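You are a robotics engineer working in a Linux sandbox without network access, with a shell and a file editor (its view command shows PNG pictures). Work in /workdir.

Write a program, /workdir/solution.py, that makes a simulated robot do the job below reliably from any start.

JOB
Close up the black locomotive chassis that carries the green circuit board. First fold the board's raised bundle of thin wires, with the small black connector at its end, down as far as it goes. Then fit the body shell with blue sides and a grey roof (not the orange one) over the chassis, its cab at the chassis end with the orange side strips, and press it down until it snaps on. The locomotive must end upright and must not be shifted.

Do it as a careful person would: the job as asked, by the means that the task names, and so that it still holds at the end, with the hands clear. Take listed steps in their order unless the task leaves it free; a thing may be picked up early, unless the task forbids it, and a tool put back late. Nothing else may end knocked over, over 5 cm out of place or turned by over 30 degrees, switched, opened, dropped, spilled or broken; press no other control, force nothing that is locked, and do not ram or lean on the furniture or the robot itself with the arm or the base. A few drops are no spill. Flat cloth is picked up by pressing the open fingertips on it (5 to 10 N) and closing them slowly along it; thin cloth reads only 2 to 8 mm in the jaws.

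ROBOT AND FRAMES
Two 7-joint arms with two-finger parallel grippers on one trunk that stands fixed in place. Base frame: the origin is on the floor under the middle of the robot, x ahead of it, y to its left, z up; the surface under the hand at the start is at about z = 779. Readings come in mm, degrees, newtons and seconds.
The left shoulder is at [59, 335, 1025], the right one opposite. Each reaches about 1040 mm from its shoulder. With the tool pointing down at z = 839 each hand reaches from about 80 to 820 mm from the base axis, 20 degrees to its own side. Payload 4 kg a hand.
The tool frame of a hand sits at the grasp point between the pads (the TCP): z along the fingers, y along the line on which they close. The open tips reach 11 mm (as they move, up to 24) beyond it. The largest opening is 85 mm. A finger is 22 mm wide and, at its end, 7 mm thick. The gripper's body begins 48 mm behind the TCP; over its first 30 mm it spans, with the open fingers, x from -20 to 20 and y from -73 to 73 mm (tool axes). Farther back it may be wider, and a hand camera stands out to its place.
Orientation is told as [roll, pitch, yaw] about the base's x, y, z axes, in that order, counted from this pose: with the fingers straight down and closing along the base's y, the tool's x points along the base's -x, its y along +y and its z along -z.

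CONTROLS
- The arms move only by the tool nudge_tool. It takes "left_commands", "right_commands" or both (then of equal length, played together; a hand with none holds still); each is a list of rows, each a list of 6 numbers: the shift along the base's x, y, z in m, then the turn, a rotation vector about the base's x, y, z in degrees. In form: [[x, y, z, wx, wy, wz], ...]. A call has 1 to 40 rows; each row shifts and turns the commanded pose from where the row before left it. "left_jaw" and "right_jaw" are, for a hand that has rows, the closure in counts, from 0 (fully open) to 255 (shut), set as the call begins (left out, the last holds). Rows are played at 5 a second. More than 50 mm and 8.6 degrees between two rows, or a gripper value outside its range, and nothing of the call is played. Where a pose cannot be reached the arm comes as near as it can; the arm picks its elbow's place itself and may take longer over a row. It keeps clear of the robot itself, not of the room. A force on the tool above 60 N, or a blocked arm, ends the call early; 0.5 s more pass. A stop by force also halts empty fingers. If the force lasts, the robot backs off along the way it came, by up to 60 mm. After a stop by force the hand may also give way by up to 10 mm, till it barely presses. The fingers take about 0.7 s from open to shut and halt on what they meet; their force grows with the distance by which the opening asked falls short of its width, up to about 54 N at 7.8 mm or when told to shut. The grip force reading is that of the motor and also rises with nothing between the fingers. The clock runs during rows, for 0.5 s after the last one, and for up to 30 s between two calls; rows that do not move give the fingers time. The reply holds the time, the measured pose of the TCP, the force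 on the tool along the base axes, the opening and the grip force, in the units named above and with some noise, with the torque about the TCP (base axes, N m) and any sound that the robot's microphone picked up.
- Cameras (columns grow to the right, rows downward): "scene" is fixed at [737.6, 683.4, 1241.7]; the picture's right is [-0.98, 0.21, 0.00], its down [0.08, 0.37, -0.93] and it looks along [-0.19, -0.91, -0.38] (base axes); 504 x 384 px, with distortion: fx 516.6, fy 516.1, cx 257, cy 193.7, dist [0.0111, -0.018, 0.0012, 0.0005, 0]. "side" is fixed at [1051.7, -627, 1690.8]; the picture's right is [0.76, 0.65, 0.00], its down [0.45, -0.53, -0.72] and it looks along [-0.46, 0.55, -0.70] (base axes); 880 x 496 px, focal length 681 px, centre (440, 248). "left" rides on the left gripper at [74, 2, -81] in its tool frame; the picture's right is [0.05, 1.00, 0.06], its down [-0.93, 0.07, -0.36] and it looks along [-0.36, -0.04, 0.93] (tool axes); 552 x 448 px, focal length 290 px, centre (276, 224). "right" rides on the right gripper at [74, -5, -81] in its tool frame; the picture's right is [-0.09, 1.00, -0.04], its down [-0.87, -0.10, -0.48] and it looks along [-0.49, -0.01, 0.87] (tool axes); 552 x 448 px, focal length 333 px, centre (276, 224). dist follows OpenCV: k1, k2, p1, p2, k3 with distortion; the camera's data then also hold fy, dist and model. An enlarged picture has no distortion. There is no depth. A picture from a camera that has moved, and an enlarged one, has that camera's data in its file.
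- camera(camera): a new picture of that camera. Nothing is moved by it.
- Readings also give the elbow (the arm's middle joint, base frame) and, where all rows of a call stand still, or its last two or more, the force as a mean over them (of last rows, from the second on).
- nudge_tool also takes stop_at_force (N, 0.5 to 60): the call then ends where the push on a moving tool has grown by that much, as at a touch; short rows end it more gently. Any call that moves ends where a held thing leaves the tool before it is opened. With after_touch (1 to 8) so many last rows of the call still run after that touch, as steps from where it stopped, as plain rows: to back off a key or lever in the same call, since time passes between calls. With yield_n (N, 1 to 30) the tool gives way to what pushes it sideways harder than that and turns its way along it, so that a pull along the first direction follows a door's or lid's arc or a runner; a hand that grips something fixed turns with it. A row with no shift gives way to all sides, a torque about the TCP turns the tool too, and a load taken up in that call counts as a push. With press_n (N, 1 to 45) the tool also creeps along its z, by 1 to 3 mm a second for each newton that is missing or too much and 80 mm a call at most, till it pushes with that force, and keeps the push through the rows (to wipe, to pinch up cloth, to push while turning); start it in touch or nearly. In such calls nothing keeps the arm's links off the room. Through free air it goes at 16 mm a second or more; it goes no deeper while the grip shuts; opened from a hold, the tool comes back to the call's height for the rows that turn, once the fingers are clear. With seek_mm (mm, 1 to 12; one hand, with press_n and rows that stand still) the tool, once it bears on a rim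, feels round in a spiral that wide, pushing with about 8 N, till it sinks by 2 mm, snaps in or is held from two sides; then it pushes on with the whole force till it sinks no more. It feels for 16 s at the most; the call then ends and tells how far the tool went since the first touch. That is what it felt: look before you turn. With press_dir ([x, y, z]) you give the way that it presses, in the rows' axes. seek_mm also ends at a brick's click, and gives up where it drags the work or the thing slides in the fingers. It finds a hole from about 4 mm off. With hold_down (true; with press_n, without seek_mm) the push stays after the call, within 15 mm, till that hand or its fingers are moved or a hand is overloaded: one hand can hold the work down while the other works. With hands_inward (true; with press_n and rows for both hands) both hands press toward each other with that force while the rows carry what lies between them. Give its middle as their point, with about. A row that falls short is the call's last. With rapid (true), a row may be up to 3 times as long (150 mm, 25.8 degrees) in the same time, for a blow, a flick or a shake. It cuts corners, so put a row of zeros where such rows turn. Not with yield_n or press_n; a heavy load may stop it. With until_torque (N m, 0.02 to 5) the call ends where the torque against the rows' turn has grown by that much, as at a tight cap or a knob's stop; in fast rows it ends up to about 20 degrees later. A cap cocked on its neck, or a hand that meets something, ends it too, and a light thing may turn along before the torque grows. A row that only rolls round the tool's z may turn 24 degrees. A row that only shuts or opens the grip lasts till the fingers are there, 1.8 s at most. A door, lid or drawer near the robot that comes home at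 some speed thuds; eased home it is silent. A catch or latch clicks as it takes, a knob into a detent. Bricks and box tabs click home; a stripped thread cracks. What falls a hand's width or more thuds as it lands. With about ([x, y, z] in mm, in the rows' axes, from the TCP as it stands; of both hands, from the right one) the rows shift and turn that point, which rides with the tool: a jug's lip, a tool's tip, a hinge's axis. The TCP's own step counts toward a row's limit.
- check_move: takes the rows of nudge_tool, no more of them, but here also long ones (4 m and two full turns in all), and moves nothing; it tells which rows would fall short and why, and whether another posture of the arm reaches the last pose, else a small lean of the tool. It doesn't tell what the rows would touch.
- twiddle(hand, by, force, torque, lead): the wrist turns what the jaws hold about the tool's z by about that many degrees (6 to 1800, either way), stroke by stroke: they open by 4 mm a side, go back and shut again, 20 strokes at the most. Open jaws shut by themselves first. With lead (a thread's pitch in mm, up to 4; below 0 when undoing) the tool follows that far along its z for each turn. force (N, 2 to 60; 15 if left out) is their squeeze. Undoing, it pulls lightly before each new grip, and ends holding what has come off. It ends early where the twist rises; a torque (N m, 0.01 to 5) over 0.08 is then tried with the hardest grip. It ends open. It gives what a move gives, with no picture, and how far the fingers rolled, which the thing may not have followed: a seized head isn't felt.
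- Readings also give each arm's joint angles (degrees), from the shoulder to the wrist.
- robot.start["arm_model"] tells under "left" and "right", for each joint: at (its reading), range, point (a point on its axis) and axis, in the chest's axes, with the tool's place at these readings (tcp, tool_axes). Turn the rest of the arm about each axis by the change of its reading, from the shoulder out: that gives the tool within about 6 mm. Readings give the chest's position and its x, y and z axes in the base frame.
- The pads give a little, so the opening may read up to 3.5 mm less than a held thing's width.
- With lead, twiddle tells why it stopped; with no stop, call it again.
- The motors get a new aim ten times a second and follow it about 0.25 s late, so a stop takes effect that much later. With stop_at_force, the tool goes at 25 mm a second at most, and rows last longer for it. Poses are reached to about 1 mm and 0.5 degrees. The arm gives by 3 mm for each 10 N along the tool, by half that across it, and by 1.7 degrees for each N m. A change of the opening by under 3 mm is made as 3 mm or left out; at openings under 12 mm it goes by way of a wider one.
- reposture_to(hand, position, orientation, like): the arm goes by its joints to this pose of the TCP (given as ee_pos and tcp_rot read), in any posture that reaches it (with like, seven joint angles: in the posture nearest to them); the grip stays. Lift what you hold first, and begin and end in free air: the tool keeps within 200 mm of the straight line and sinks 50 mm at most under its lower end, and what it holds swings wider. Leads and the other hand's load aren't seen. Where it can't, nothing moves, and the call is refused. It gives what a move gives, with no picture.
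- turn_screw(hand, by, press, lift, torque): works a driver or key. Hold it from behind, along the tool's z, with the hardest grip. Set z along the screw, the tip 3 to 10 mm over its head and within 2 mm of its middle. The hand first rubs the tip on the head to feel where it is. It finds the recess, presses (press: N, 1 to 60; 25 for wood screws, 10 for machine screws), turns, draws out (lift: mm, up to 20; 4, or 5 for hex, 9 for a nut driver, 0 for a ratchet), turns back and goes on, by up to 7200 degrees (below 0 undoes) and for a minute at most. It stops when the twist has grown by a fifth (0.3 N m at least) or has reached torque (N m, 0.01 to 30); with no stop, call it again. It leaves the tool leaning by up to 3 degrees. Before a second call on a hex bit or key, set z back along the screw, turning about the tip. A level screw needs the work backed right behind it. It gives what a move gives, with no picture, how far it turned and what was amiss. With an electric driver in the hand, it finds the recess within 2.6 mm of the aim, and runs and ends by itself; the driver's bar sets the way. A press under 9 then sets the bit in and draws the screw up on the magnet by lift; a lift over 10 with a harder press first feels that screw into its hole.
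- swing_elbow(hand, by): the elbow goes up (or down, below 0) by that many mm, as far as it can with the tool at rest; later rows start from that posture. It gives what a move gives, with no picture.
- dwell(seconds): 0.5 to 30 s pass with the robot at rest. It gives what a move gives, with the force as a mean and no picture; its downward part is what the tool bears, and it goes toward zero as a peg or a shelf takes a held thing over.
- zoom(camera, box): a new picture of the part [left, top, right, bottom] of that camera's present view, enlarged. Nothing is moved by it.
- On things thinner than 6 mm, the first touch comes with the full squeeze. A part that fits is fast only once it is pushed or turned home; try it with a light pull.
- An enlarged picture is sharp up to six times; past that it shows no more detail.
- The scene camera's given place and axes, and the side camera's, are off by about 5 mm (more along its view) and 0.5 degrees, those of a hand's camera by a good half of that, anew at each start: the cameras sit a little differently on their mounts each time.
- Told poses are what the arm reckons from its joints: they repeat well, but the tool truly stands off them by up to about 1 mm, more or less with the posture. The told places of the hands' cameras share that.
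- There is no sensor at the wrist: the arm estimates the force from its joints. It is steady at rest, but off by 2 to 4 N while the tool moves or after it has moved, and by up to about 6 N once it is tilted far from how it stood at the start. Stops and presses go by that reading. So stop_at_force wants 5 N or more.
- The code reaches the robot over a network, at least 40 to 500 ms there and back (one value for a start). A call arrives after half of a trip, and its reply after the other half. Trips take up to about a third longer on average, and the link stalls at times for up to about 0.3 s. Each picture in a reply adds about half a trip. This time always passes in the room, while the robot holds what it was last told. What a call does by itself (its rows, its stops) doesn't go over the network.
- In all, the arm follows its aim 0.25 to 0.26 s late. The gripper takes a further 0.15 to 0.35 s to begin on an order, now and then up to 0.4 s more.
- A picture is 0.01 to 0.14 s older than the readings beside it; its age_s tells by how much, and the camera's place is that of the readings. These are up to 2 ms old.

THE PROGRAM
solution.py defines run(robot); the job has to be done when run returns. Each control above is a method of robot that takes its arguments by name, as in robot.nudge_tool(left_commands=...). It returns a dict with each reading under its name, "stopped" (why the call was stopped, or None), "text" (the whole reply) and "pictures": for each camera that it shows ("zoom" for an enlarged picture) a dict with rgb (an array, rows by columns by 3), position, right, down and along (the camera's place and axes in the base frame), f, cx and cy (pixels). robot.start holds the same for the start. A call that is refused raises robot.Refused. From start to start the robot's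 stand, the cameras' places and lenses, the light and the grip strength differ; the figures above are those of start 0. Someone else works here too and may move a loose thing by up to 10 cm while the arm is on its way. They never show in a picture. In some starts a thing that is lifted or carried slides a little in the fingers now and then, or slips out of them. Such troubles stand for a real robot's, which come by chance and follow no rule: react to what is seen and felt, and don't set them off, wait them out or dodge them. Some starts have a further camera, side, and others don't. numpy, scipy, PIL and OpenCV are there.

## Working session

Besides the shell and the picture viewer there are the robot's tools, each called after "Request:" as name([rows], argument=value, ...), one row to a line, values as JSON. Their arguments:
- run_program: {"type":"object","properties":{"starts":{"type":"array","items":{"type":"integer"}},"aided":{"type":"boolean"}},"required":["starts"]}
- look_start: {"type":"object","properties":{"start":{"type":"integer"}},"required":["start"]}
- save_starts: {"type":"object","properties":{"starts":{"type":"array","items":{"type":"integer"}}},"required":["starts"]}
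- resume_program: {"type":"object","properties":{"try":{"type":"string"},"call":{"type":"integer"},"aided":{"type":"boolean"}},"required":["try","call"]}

Start 0 reads:
time: 0.0
left_ee_pos: [497.0, 220.1, 1058.0]
left_tcp_rot: [-0.1, 0.0, 0.0]
left_force: [0.0, 0.0, 0.0]
left_moment: [0.0, 0.0, 0.0]
left_width: 85.3
left_finger_force: 0.1
left_joint angles: [-15.2, 25.8, -46.1, 79.2, 18.4, 82.6, 149.7]
left_elbow: [231.0, 384.0, 1405.9]
right_ee_pos: [415.9, -196.6, 1094.5]
right_tcp_rot: [0.1, -0.1, 0.0]
right_force: [0.0, 0.0, 0.0]
right_moment: [0.0, 0.0, 0.0]
right_width: 85.3
right_finger_force: 0.2
right_joint angles: [-22.3, 16.4, -56.9, 86.1, 13.7, 84.9, 145.2]
right_elbow: [161.8, -381.0, 1430.0]
chest position: [-0.2, 0.2, 1024.9]
chest axes: [[1.0, -0.0002, 0.0], [0.0002, 1.0, 0.0], [0.0, 0.0, 1.0]]
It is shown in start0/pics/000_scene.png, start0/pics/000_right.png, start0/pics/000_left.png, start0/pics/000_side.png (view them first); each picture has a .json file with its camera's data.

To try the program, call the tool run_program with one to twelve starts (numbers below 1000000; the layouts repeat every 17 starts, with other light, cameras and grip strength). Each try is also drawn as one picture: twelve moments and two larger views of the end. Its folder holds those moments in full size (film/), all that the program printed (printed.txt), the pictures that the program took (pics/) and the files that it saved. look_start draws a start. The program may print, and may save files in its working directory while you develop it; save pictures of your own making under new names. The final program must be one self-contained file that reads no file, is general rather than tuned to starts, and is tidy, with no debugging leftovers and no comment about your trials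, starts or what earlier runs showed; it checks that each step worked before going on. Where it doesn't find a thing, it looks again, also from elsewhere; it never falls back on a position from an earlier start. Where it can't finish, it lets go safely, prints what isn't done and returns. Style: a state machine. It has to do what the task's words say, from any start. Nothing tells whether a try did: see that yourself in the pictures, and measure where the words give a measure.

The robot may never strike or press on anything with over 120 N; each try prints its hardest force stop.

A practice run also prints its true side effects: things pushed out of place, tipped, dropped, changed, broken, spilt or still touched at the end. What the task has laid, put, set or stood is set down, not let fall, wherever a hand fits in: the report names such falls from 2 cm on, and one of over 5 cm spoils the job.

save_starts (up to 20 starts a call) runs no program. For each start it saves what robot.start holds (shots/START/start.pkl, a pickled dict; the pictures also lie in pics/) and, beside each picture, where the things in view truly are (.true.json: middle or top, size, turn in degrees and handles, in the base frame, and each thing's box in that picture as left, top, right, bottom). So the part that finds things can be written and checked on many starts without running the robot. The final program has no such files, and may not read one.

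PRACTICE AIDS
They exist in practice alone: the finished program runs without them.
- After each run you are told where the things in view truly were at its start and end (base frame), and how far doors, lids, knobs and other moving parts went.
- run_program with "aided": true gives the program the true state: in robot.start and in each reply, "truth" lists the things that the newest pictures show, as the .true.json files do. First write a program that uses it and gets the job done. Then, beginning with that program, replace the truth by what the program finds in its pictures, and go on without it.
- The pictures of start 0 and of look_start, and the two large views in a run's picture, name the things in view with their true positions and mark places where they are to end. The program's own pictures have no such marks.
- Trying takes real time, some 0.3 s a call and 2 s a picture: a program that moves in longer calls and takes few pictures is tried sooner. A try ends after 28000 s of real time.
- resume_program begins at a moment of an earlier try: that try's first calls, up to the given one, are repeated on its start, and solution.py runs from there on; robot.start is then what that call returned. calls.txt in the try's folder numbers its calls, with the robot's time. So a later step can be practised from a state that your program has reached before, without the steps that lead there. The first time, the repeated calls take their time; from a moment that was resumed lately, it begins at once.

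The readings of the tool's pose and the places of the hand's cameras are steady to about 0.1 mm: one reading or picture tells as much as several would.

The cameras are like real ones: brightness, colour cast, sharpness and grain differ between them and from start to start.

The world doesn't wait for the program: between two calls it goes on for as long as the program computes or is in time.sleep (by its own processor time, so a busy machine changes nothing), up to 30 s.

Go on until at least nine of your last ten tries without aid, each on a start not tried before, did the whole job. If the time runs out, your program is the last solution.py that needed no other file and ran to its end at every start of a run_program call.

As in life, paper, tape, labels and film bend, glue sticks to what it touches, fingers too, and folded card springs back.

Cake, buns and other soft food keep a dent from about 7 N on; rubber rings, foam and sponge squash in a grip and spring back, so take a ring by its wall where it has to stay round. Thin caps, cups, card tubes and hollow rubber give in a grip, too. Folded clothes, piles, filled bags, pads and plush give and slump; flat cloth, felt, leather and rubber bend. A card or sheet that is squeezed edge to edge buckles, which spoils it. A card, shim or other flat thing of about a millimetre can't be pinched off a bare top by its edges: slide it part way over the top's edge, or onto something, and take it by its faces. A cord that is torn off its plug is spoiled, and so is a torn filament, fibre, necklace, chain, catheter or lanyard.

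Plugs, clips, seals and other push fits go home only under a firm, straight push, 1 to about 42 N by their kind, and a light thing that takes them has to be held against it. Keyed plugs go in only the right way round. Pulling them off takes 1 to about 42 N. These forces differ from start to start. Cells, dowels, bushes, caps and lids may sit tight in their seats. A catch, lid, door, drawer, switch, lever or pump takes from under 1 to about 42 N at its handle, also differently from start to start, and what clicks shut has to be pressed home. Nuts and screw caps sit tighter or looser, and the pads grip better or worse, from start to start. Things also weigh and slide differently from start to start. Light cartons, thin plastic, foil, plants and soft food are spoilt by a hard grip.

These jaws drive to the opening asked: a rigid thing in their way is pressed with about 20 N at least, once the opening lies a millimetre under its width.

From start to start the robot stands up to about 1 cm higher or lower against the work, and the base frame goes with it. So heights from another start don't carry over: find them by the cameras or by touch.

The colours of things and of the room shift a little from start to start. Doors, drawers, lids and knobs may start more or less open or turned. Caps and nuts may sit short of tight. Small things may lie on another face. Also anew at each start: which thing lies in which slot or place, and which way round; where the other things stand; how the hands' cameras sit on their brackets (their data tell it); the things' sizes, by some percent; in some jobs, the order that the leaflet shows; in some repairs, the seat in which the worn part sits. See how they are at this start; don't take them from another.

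```bash
cd /workdir && ls -laR . | head -50 && for f in start0/pics/*.json; do echo $f; cat $f; echo; done; nproc; free -g; python3 -c "import cv2, numpy, scipy; print(cv2.__version__, numpy.__version__, scipy.__version__)"
```

```text
.:
total 16
drwxr-xr-x  4 agent agent 4096 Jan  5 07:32 .
drwxr-xr-x 22 root  root  4096 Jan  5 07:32 ..
drwxr-xr-x  2 agent agent 4096 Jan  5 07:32 pics
drwxr-xr-x  3 agent agent 4096 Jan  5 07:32 start0

./pics:
total 8
drwxr-xr-x 2 agent agent 4096 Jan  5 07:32 .
drwxr-xr-x 4 agent agent 4096 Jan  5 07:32 ..

./start0:
total 12
drwxr-xr-x 3 agent agent 4096 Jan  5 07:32 .
drwxr-xr-x 4 agent agent 4096 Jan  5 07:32 ..
drwxr-xr-x 2 agent agent 4096 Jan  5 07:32 pics

./start0/pics:
total 1556
drwxr-xr-x 2 agent agent   4096 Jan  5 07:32 .
drwxr-xr-x 3 agent agent   4096 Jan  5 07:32 ..
-rw-r--r-- 1 agent agent    198 Jan  1  1970 000_left.json
-rw-r--r-- 1 agent agent 349791 Jan  1  1970 000_left.png
-rw-r--r-- 1 agent agent    196 Jan  1  1970 000_right.json
-rw-r--r-- 1 agent agent 315421 Jan  1  1970 000_right.png
-rw-r--r-- 1 agent agent    270 Jan  1  1970 000_scene.json
-rw-r--r-- 1 agent agent 254591 Jan  1  1970 000_scene.png
-rw-r--r-- 1 agent agent    196 Jan  1  1970 000_side.json
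-rw-r--r-- 1 agent agent 634932 Jan  1  1970 000_side.png
start0/pics/000_left.json
{"position": [422.9, 223.2, 1139.7], "right": [-0.0499, 0.9967, -0.0646], "down": [0.9322, 0.0696, 0.3552], "along": [0.3584, -0.0425, -0.9326], "f": 289.7, "cx": 276.0, "cy": 224.0, "age_s": 0.027}
start0/pics/000_right.json
{"position": [341.8, -200.8, 1175.6], "right": [0.0919, 0.995, 0.0397], "down": [0.8684, -0.0996, 0.4859], "along": [0.4874, -0.0102, -0.8731], "f": 332.6, "cx": 276.0, "cy": 224.0, "age_s": 0.04}
start0/pics/000_scene.json
{"position": [737.6, 683.4, 1241.7], "right": [-0.9786, 0.2056, 0.0], "down": [0.0777, 0.37, -0.9258], "along": [-0.1903, -0.906, -0.3781], "f": 516.6, "cx": 257.0, "cy": 193.7, "fy": 516.1, "dist": [0.0111, -0.018, 0.0012, 0.0005, 0], "model": "radial", "age_s": 0.073}
start0/pics/000_side.json
{"position": [1051.7, -627.0, 1690.8], "right": [0.7639, 0.6453, 0.0], "down": [0.4487, -0.5312, -0.7187], "along": [-0.4638, 0.549, -0.6953], "f": 681.4, "cx": 440.0, "cy": 248.0, "age_s": 0.098}
2
               total        used        free      shared  buff/cache   available
Mem:               3           0           3           0           0           3
Swap:              0           0           0
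4.12.0 2.3.5 1.16.1
```

View /workdir/start0/pics/000_scene.png

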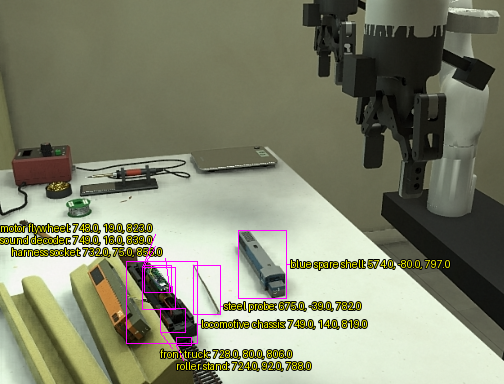

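View /workdir/start0/pics/000_right.png

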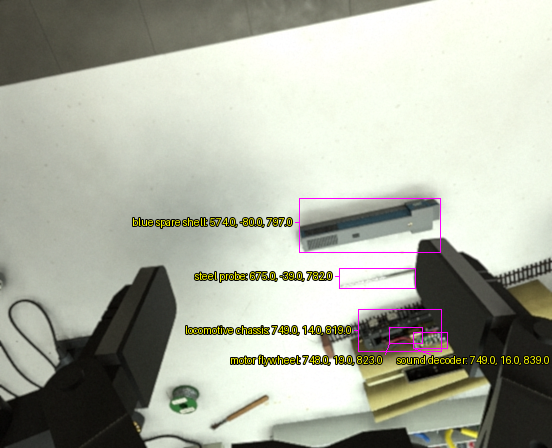

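View /workdir/start0/pics/000_left.png

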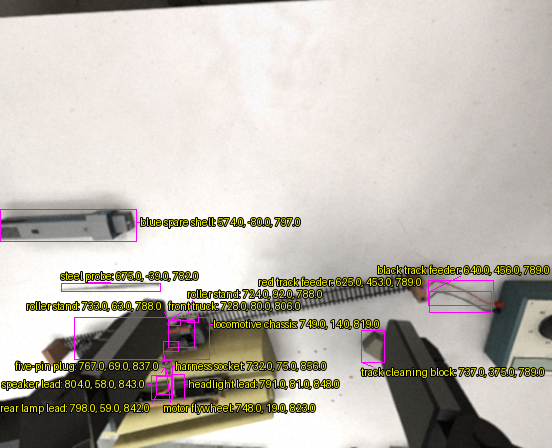

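View /workdir/start0/pics/000_side.png

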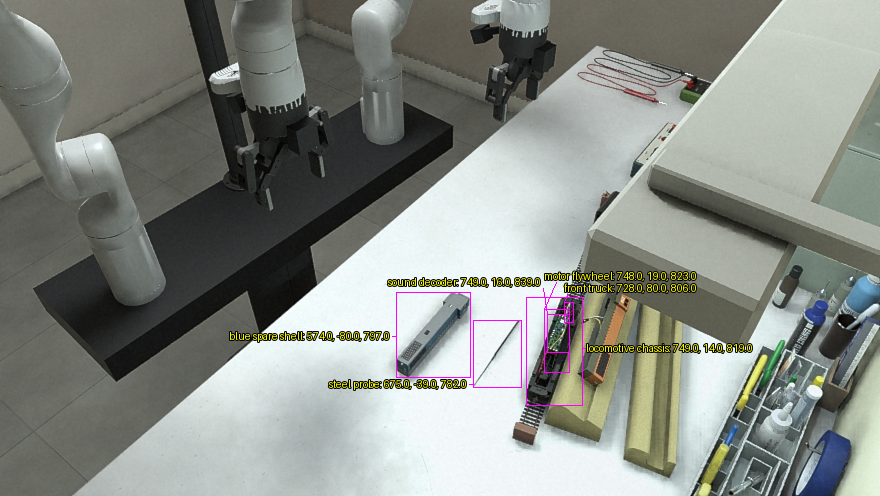

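Request:
save_starts(starts=[0,1,2,3,4,5,6,7,8,9,10,11,12,13,14,15,16])

```text
shots/0: start.pkl, pics/000_scene.true.json, pics/000_right.true.json, pics/000_left.true.json, pics/000_side.true.json
shots/1: start.pkl, pics/000_scene.true.json, pics/000_right.true.json, pics/000_left.true.json, pics/000_side.true.json
shots/2: start.pkl, pics/000_scene.true.json, pics/000_right.true.json, pics/000_left.true.json, pics/000_side.true.json
shots/3: start.pkl, pics/000_scene.true.json, pics/000_right.true.json, pics/000_left.true.json, pics/000_side.true.json
shots/4: start.pkl, pics/000_scene.true.json, pics/000_right.true.json, pics/000_left.true.json, pics/000_side.true.json
shots/5: start.pkl, pics/000_scene.true.json, pics/000_right.true.json, pics/000_left.true.json, pics/000_side.true.json
shots/6: start.pkl, pics/000_scene.true.json, pics/000_right.true.json, pics/000_left.true.json, pics/000_side.true.json
shots/7: start.pkl, pics/000_scene.true.json, pics/000_right.true.json, pics/000_left.true.json, pics/000_side.true.json
shots/8: start.pkl, pics/000_scene.true.json, pics/000_right.true.json, pics/000_left.true.json, pics/000_side.true.json
shots/9: start.pkl, pics/000_scene.true.json, pics/000_right.true.json, pics/000_left.true.json, pics/000_side.true.json
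shots/10: start.pkl, pics/000_scene.true.json, pics/000_right.true.json, pics/000_left.true.json, pics/000_side.true.json
shots/11: start.pkl, pics/000_scene.true.json, pics/000_right.true.json, pics/000_left.true.json, pics/000_side.true.json
shots/12: start.pkl, pics/000_scene.true.json, pics/000_right.true.json, pics/000_left.true.json, pics/000_side.true.json
shots/13: start.pkl, pics/000_scene.true.json, pics/000_right.true.json, pics/000_left.true.json, pics/000_side.true.json
shots/14: start.pkl, pics/000_scene.true.json, pics/000_right.true.json, pics/000_left.true.json, pics/000_side.true.json
shots/15: start.pkl, pics/000_scene.true.json, pics/000_right.true.json, pics/000_left.true.json, pics/000_side.true.json
shots/16: start.pkl, pics/000_scene.true.json, pics/000_right.true.json, pics/000_left.true.json, pics/000_side.true.json
```

```bash
cd /workdir && ls shots/0 shots/0/pics && python3 - <<'E'
import pickle, json
s=pickle.load(open('shots/0/start.pkl','rb'))
for k,v in s.items():
    if k=='pictures':
        for c,p in v.items(): print(c,{a:(b if a!='rgb' else b.shape) for a,b in p.items()})
    else: print(k,':',v)
for c in ['scene','left','right','side']:
    print(c)
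    t=json.load(open(f'shots/0/pics/000_{c}.true.json'))
    print(json.dumps(t)[:5000])
E
```

```text
shots/0:
pics
start.pkl

shots/0/pics:
000_left.json
000_left.png
000_left.true.json
000_right.json
000_right.png
000_right.true.json
000_scene.json
000_scene.png
000_scene.true.json
000_side.json
000_side.png
000_side.true.json
stopped : None
text : time: 0.0
left_ee_pos: [497.0, 220.1, 1058.0]
left_tcp_rot: [-0.1, 0.0, 0.0]
left_force: [0.0, 0.0, 0.0]
left_moment: [0.0, 0.0, 0.0]
left_width: 85.3
left_finger_force: 0.1
left_joint angles: [-15.2, 25.8, -46.1, 79.2, 18.4, 82.6, 149.7]
left_elbow: [231.0, 384.0, 1405.9]
right_ee_pos: [415.9, -196.6, 1094.5]
right_tcp_rot: [0.1, -0.1, 0.0]
right_force: [0.0, 0.0, 0.0]
right_moment: [0.0, 0.0, 0.0]
right_width: 85.3
right_finger_force: 0.2
right_joint angles: [-22.3, 16.4, -56.9, 86.1, 13.7, 84.9, 145.2]
right_elbow: [161.8, -381.0, 1430.0]
chest position: [-0.2, 0.2, 1024.9]
chest axes: [[1.0, -0.0002, 0.0], [0.0002, 1.0, 0.0], [0.0, 0.0, 1.0]]
time : 0.0
left_ee_pos : [497.0, 220.1, 1058.0]
left_tcp_rot : [-0.1, 0.0, 0.0]
left_force : [0.0, 0.0, 0.0]
left_moment : [0.0, 0.0, 0.0]
left_width : 85.3
left_finger_force : 0.1
left_joint angles : [-15.2, 25.8, -46.1, 79.2, 18.4, 82.6, 149.7]
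left_elbow : [231.0, 384.0, 1405.9]
right_ee_pos : [415.9, -196.6, 1094.5]
right_tcp_rot : [0.1, -0.1, 0.0]
right_force : [0.0, 0.0, 0.0]
right_moment : [0.0, 0.0, 0.0]
right_width : 85.3
right_finger_force : 0.2
right_joint angles : [-22.3, 16.4, -56.9, 86.1, 13.7, 84.9, 145.2]
right_elbow : [161.8, -381.0, 1430.0]
chest position : [-0.2, 0.2, 1024.9]
chest axes : [[1.0, -0.0002, 0.0], [0.0002, 1.0, 0.0], [0.0, 0.0, 1.0]]
scene {'position': array([ 737.6,  683.4, 1241.7]), 'right': array([-0.9786,  0.2056,  0.    ]), 'down': array([ 0.0777,  0.37  , -0.9258]), 'along': array([-0.1903, -0.906 , -0.3781]), 'f': 516.6, 'cx': 257.0, 'cy': 193.7, 'fy': 516.1, 'dist': array([ 0.0111, -0.018 ,  0.0012,  0.0005,  0.    ]), 'model': 'radial', 'age_s': 0.073, 'rgb': (384, 504, 3)}
right {'position': array([ 341.8, -200.8, 1175.6]), 'right': array([0.0919, 0.995 , 0.0397]), 'down': array([ 0.8684, -0.0996,  0.4859]), 'along': array([ 0.4874, -0.0102, -0.8731]), 'f': 332.6, 'cx': 276.0, 'cy': 224.0, 'age_s': 0.04, 'rgb': (448, 552, 3)}
left {'position': array([ 422.9,  223.2, 1139.7]), 'right': array([-0.0499,  0.9967, -0.0646]), 'down': array([0.9322, 0.0696, 0.3552]), 'along': array([ 0.3584, -0.0425, -0.9326]), 'f': 289.7, 'cx': 276.0, 'cy': 224.0, 'age_s': 0.027, 'rgb': (448, 552, 3)}
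side {'position': array([1051.7, -627. , 1690.8]), 'right': array([0.7639, 0.6453, 0.    ]), 'down': array([ 0.4487, -0.5312, -0.7187]), 'along': array([-0.4638,  0.549 , -0.6953]), 'f': 681.4, 'cx': 440.0, 'cy': 248.0, 'age_s': 0.098, 'rgb': (496, 880, 3)}
arm_model : {'left': {'at': [-15.16, 25.82, -46.11, 79.16, 18.38, 82.63, 149.66], 'range': [[-175.0, 175.0], [-126.0, 126.0], [-175.0, 175.0], [2.0, 145.0], [-175.0, 175.0], [-117.0, 117.0], [-175.0, 175.0]], 'point': [[60.0, 330.0, -128.4], [58.6, 335.2, 0.0], [145.4, 365.3, 189.4], [231.0, 383.9, 380.7], [406.5, 274.1, 356.2], [497.1, 220.8, 342.7], [497.0, 220.4, 175.3]], 'axis': [[0.0, 0.0, -1.0], [-0.2615, 0.9652, 0.0], [0.4204, 0.1139, 0.9002], [0.4448, 0.8388, -0.3139], [0.8557, -0.5015, -0.1274], [0.5055, 0.8628, -0.0012], [0.0003, -0.0015, -1.0]], 'slides': [False, False, False, False, False, False, False], 'tcp': [497.1, 220.2, 33.2], 'tool_axes': [[-1.0, 0.0003, -0.0003], [0.0003, 1.0, -0.0015], [0.0003, -0.0015, -1.0]]}, 'right': {'at': [-22.35, 16.36, -56.93, 86.05, 13.68, 84.89, 145.25], 'range': [[-175.0, 175.0], [-126.0, 126.0], [-175.0, 175.0], [2.0, 145.0], [-175.0, 175.0], [-117.0, 117.0], [-175.0, 175.0]], 'point': [[60.0, -330.0, -128.4], [58.0, -335.0, 0.0], [110.3, -363.4, 201.9], [161.7, -380.8, 405.2], [329.0, -257.3, 388.6], [415.6, -197.1, 379.3], [415.7, -196.7, 211.9]], 'axis': [[0.0, 0.0, 1.0], [0.3802, 0.9249, 0.0], [-0.2605, 0.1071, -0.9595], [-0.5363, 0.8104, 0.236], [-0.8189, -0.5673, 0.0872], [-0.5694, 0.822, 0.0004], [-0.0013, -0.0013, 1.0]], 'slides': [False, False, False, False, False, False, False], 'tcp': [415.9, -196.6, 69.8], 'tool_axes': [[-1.0, 0.0007, -0.0013], [0.0007, 1.0, 0.0013], [0.0013, 0.0013, -1.0]]}}
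scene
{"time_s": 0.0, "things": [{"name": "locomotive chassis", "centre": [749.0, 14.0, 819.0], "size": [208.0, 36.0, 43.0], "yaw": -72.0, "tilt": 0, "foot_top_z": [797.0, 841.0], "box": [126, 261, 197, 343]}, {"name": "harness socket", "centre": [732.0, 75.0, 856.0], "handles": [[732.0, 77.0, 857.0]], "moves": "turns", "axis": [0.98, 0.13, 0.15], "pivot": [733.0, 70.0, 854.0], "now": -25.0, "shut_open": [-25.0, 90.0], "box": [169, 286, 172, 292]}, {"name": "blue spare shell", "centre": [574.0, -80.0, 797.0], "size": [184.0, 35.0, 36.0], "yaw": -83.0, "tilt": 0, "foot_top_z": [779.0, 815.0], "box": [238, 230, 286, 298]}, {"name": "front truck", "centre": [728.0, 80.0, 806.0], "moves": "turns", "axis": [0.95, 0.31, 0.0], "pivot": [729.0, 77.0, 809.0], "now": -0.0, "shut_open": [0.0, 4.0], "box": [160, 308, 185, 332]}, {"name": "roller stand", "centre": [724.0, 92.0, 788.0], "size": [13.0, 27.0, 13.0], "yaw": -72.0, "tilt": 0, "foot_top_z": [782.0, 795.0], "box": [176, 337, 191, 345]}, {"name": "red track feeder", "centre": [625.0, 453.0, 789.0], "corners": [[641.0, 505.0, 793.0], [641.0, 505.0, 793.0], [609.0, 410.0, 808.0], [612.0, 406.0, 810.0]], "top_z": 810.0}, {"name": "five-pin plug", "centre": [767.0, 69.0, 837.0], "size": [8.0, 3.0, 10.0], "yaw": -55.0, "tilt": 56, "foot_top_z": [832.0, 842.0]}, {"name": "black track feeder", "centre": [640.0, 456.0, 789.0], "corners": [[653.0, 506.0, 793.0], [653.0, 506.0, 793.0], [627.0, 413.0, 810.0], [629.0, 411.0, 810.0]], "top_z": 810.0}, {"name": "headlight lead", "centre": [791.0, 81.0, 848.0], "corners": [[811.0, 90.0, 840.0], [811.0, 90.0, 840.0], [770.0, 73.0, 840.0], [770.0, 73.0, 840.0]], "top_z": 853.0}, {"name": "sound decoder", "centre": [749.0, 16.0, 839.0], "size": [73.0, 17.0, 10.0], "yaw": -72.0, "tilt": 0, "foot_top_z":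 [834.0, 844.0], "box": [144, 265, 171, 292]}, {"name": "track cleaning block", "centre": [737.0, 375.0, 789.0], "size": [50.0, 30.0, 20.0], "yaw": -121.0, "tilt": 0, "foot_top_z": [779.0, 799.0]}, {"name": "roller stand", "centre": [733.0, 63.0, 788.0], "size": [13.0, 27.0, 13.0], "yaw": -72.0, "tilt": 0, "foot_top_z": [782.0, 795.0]}, {"name": "motor flywheel", "centre": [748.0, 19.0, 823.0], "handles": [[757.0, -10.0, 823.0]], "moves": "turns", "axis": [0.31, -0.95, 0.0], "pivot": [749.0, 15.0, 823.0], "now": 0.0, "shut_open": [0.0, 360.0], "box": [142, 267, 175, 309]}, {"name": "steel probe", "centre": [675.0, -39.0, 782.0], "size": [157.0, 6.0, 5.0], "yaw": -81.0, "tilt": 0, "foot_top_z": [779.0, 785.0], "box": [193, 265, 220, 314]}, {"name": "rear lamp lead", "centre": [798.0, 59.0, 842.0], "corners": [[814.0, 56.0, 830.0], [778.0, 74.0, 847.0], [772.0, 71.0, 841.0], [815.0, 44.0, 832.0]], "top_z": 851.0}, {"name": "speaker lead", "centre": [804.0, 58.0, 843.0], "corners": [[823.0, 38.0, 834.0], [779.0, 76.0, 848.0], [771.0, 72.0, 841.0], [823.0, 36.0, 836.0]], "top_z": 851.0}]}
left
{"time_s": 0.0, "things": [{"name": "locomotive chassis", "centre": [749.0, 14.0, 819.0], "size": [208.0, 36.0, 43.0], "yaw": -72.0, "tilt": 0, "foot_top_z": [797.0, 841.0], "box": [74, 317, 209, 359]}, {"name": "harness socket", "centre": [732.0, 75.0, 856.0], "handles": [[732.0, 77.0, 857.0]], "moves": "turns", "axis": [0.98, 0.13, 0.15], "pivot": [733.0, 70.0, 854.0], "now": -25.0, "shut_open": [-25.0, 90.0], "box": [161, 360, 171, 367]}, {"name": "blue spare shell", "centre": [574.0, -80.0, 797.0], "size": [184.0, 35.0, 36.0], "yaw": -83.0, "tilt": 0, "foot_top_z": [779.0, 815.0], "box": [0, 209, 136, 241]}, {"name": "front truck", "centre": [728.0, 80.0, 806.0], "moves": "turns",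 "axis": [0.95, 0.31, 0.0], "pivot": [729.0, 77.0, 809.0], "now": -0.0, "shut_open": [0.0, 4.0], "box": [168, 320, 194, 347]}, {"name": "roller stand", "centre": [724.0, 92.0, 788.0], "size": [13.0, 27.0, 13.0], "yaw": -72.0, "tilt": 0, "foot_top_z": [782.0, 795.0], "box": [187, 315, 198, 322]}, {"name": "red track feeder", "centre": [625.0, 453.0, 789.0], "corners": [[641.0, 505.0, 793.0], [641.0, 505.0, 793.0], [609.0, 410.0, 808.0], [612.0, 406.0, 810.0]], "top_z": 810.0, "box": [428, 280, 493, 305]}, {"name": "five-pin plug", "centre": [767.0, 69.0, 837.0], "size": [8.0, 3.0, 10.0], "yaw": -55.0, "tilt": 56, "foot_top_z": [832.0, 842.0], "box": [165, 365, 172, 376]}, {"name": "black track feeder", "centre": [640.0, 456.0, 789.0], "corners": [[653.0, 506.0, 793.0], [653.0, 506.0, 793.0], [627.0, 413.0, 810.0], [629.0, 411.0, 810.0]], "top_z": 810.0, "box": [429, 291, 491, 312]}, {"name": "headlight lead", "centre": [791.0, 81.0, 848.0], "corners": [[811.0, 90.0, 840.0], [811.0, 90.0, 840.0], [770.0, 73.0, 840.0], [770.0, 73.0, 840.0]], "top_z": 853.0, "box": [171, 374, 184, 399]}, {"name": "sound decoder", "centre": [749.0, 16.0, 839.0], "size": [73.0, 17.0, 10.0], "yaw": -72.0, "tilt": 0, "foot_top_z": [834.0, 844.0]}, {"name": "track cleaning block", "centre": [737.0, 375.0, 789.0], "size": [50.0, 30.0, 20.0], "yaw": -121.0, "tilt": 0, "foot_top_z": [779.0, 799.0], "box": [361, 330, 384, 362]}, {"name": "roller stand", "centre": [733.0, 63.0, 788.0], "size": [13.0, 27.0, 13.0], "yaw": -72.0, "tilt": 0, "foot_top_z": [782.0, 795.0], "box": [168, 319, 180, 325]}, {"name": "motor flywheel", "centre": [748.0, 19.0, 823.0], "handles": [[757.0, -10.0, 823.0]], "moves": "turns", "axis": [0.31, -0.95, 0.0], "pivot": [749.0, 15.0, 823.0], "now": 0.0, "shut_open": [0.0, 360.0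], "box": [163, 341, 178, 351]}, {"name": "steel probe", "centre": [675.0, -39.0, 782.0], "size": [157.0, 6.0, 5.0], "yaw": -81.0, "tilt": 0, "foot_top_z": [779.0, 785.0], "box": [61, 283, 160, 291]}, {"name": "rear lamp lead", "centre": [798.0, 59.0, 842.0], "corners": [[814.0, 56.0, 830.0], [778.0, 74.0, 847.0], [772.0, 71.0, 841.0], [815.0, 44.0, 832.0]], "top_z": 851.0, "box": [156, 376, 171, 394]}, {"name": "speaker lead", "centre": [804.0, 58.0, 843.0], "corners": [[823.0, 38.0, 834.0], [779.0, 76.0, 848.0], [771.0, 72.0, 841.0], [823.0, 36.0, 836.0]], "top_z": 851.0, "box": [151, 375, 172, 399]}]}
right
{"time_s": 0.0, "things": [{"name": "locomotive chassis", "centre": [749.0, 14.0, 819.0], "size": [208.0, 36.0, 43.0], "yaw": -72.0, "tilt": 0, "foot_top_z": [797.0, 841.0], "box": [358, 309, 441, 351]}, {"name": "harness socket", "centre": [732.0, 75.0, 856.0], "handles": [[732.0, 77.0, 857.0]], "moves": "turns", "axis": [0.98, 0.13, 0.15], "pivot": [733.0, 70.0, 854.0], "now": -25.0, "shut_open": [-25.0, 90.0]}, {"name": "blue spare shell", "centre": [574.0, -80.0, 797.0], "size": [184.0, 35.0, 36.0], "yaw": -83.0, "tilt": 0, "foot_top_z": [779.0, 815.0], "box": [299, 198, 440, 252]}, {"name": "front truck", "centre": [728.0, 80.0, 806.0], "moves": "turns", "axis": [0.95, 0.31, 0.0], "pivot": [729.0, 77.0, 809.0], "now": -0.0, "shut_open": [0.0, 4.0]}, {"name": "roller stand", "centre": [724.0, 92.0, 788.0], "size": [13.0, 27.0, 13.0], "yaw": -72.0, "tilt": 0, "foot_top_z": [782.0, 795.0]}, {"name": "red track feeder", "centre": [625.0, 453.0, 789.0], "corners": [[641.0, 505.0, 793.0], [641.0, 505.0, 793.0], [609.0, 410.0, 808.0], [612.0, 406.0, 810.0]], "top_z": 810.0}, {"name": "five-pin plug", "centre": [767.0, 69.0, 837.0], "size": [8.0, 3.0, 10.0], "yaw": -55.0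, "tilt": 56, "foot_top_z": [832.0, 842.0]}, {"name": "black track feeder", "centre": [640.0, 456.0, 789.0], "corners": [[653.0, 506.0, 793.0], [653.0, 506.0, 793.0], [627.0, 413.0, 810.0], [629.0, 411.0, 810.0]], "top_z": 810.0}, {"name": "headlight lead", "centre": [791.0, 81.0, 848.0], "corners": [[811.0, 90.0, 840.0], [811.0, 90.0, 840.0], [770.0, 73.0, 840.0], [770.0, 73.0, 840.0]], "top_z": 853.0}, {"name": "sound decoder", "centre": [749.0, 16.0, 839.0], "size": [73.0, 17.0, 10.0], "yaw": -72.0, "tilt": 0, "foot_top_z": [834.0, 844.0], "box": [413, 332, 447, 348]}, {"name": "track cleaning block", "centre": [737.0, 375.0, 789.0], "size": [50.0, 30.0, 20.0], "yaw": -121.0, "tilt": 0, "foot_top_z": [779.0, 799.0]}, {"name": "roller stand", "centre": [733.0, 63.0, 788.0], "size": [13.0, 27.0, 13.0], "yaw": -72.0, "tilt": 0, "foot_top_z": [782.0, 795.0]}, {"name": "motor flywheel", "centre": [748.0, 19.0, 823.0], "handles": [[757.0, -10.0, 823.0]], "moves": "turns", "axis": [0.31, -0.95, 0.0], "pivot": [749.0, 15.0, 823.0], "now": 0.0, "shut_open": [0.0, 360.0], "box": [389, 327, 422, 343]}, {"name": "steel probe", "centre": [675.0, -39.0, 782.0], "size": [157.0, 6.0, 5.0], "yaw": -81.0, "tilt": 0, "foot_top_z": [779.0, 785.0], "box": [339, 268, 415, 288]}, {"name": "rear lamp lead", "centre": [798.0, 59.0, 842.0], "corners": [[814.0, 56.0, 830.0], [778.0, 74.0, 847.0], [772.0, 71.0, 841.0], [815.0, 44.0, 832.0]], "top_z": 851.0}, {"name": "speaker lead", "centre": [804.0, 58.0, 843.0], "corners": [[823.0, 38.0, 834.0], [779.0, 76.0, 848.0], [771.0, 72.0, 841.0], [823.0, 36.0, 836.0]], "top_z": 851.0}]}
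side
{"time_s": 0.0, "things": [{"name": "locomotive chassis", "centre": [749.0, 14.0, 819.0], "size": [208.0, 36.0, 43.0], "yaw": -72.0, "tilt": 0, "foot_top_z": [797.0, 841.0], "box": [526, 297, 582, 405]}, {"name": "harness socket", "centre": [732.0, 75.0, 856.0], "handles": [[732.0, 77.0, 857.0]], "moves": "turns", "axis": [0.98, 0.13, 0.15], "pivot": [733.0, 70.0, 854.0], "now": -25.0, "shut_open": [-25.0, 90.0]}, {"name": "blue spare shell", "centre": [574.0, -80.0, 797.0], "size": [184.0, 35.0, 36.0], "yaw": -83.0, "tilt": 0, "foot_top_z": [779.0, 815.0], "box": [396, 292, 470, 377]}, {"name": "front truck", "centre": [728.0, 80.0, 806.0], "moves": "turns", "axis": [0.95, 0.31, 0.0], "pivot": [729.0, 77.0, 809.0], "now": -0.0, "shut_open": [0.0, 4.0], "box": [564, 302, 573, 322]}, {"name": "roller stand", "centre": [724.0, 92.0, 788.0], "size": [13.0, 27.0, 13.0], "yaw": -72.0, "tilt": 0, "foot_top_z": [782.0, 795.0]}, {"name": "red track feeder", "centre": [625.0, 453.0, 789.0], "corners": [[641.0, 505.0, 793.0], [641.0, 505.0, 793.0], [609.0, 410.0, 808.0], [612.0, 406.0, 810.0]], "top_z": 810.0}, {"name": "five-pin plug", "centre": [767.0, 69.0, 837.0], "size": [8.0, 3.0, 10.0], "yaw": -55.0, "tilt": 56, "foot_top_z": [832.0, 842.0]}, {"name": "black track feeder", "centre": [640.0, 456.0, 789.0], "corners": [[653.0, 506.0, 793.0], [653.0, 506.0, 793.0], [627.0, 413.0, 810.0], [629.0, 411.0, 810.0]], "top_z": 810.0}, {"name": "headlight lead", "centre": [791.0, 81.0, 848.0], "corners": [[811.0, 90.0, 840.0], [811.0, 90.0, 840.0], [770.0, 73.0, 840.0], [770.0, 73.0, 840.0]], "top_z": 853.0}, {"name": "sound decoder", "centre": [749.0, 16.0, 839.0], "size": [73.0, 17.0, 10.0], "yaw": -72.0, "tilt": 0, "foot_top_z": [834.0, 844.0], "box": [547, 314, 569, 352]}, {"name":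 "track cleaning block", "centre": [737.0, 375.0, 789.0], "size": [50.0, 30.0, 20.0], "yaw": -121.0, "tilt": 0, "foot_top_z": [779.0, 799.0]}, {"name": "roller stand", "centre": [733.0, 63.0, 788.0], "size": [13.0, 27.0, 13.0], "yaw": -72.0, "tilt": 0, "foot_top_z": [782.0, 795.0]}, {"name": "motor flywheel", "centre": [748.0, 19.0, 823.0], "handles": [[757.0, -10.0, 823.0]], "moves": "turns", "axis": [0.31, -0.95, 0.0], "pivot": [749.0, 15.0, 823.0], "now": 0.0, "shut_open": [0.0, 360.0], "box": [544, 309, 569, 372]}, {"name": "steel probe", "centre": [675.0, -39.0, 782.0], "size": [157.0, 6.0, 5.0], "yaw": -81.0, "tilt": 0, "foot_top_z": [779.0, 785.0], "box": [473, 320, 521, 387]}, {"name": "rear lamp lead", "centre": [798.0, 59.0, 842.0], "corners": [[814.0, 56.0, 830.0], [778.0, 74.0, 847.0], [772.0, 71.0, 841.0], [815.0, 44.0, 832.0]], "top_z": 851.0}, {"name": "speaker lead", "centre": [804.0, 58.0, 843.0], "corners": [[823.0, 38.0, 834.0], [779.0, 76.0, 848.0], [771.0, 72.0, 841.0], [823.0, 36.0, 836.0]], "top_z": 851.0}]}
```

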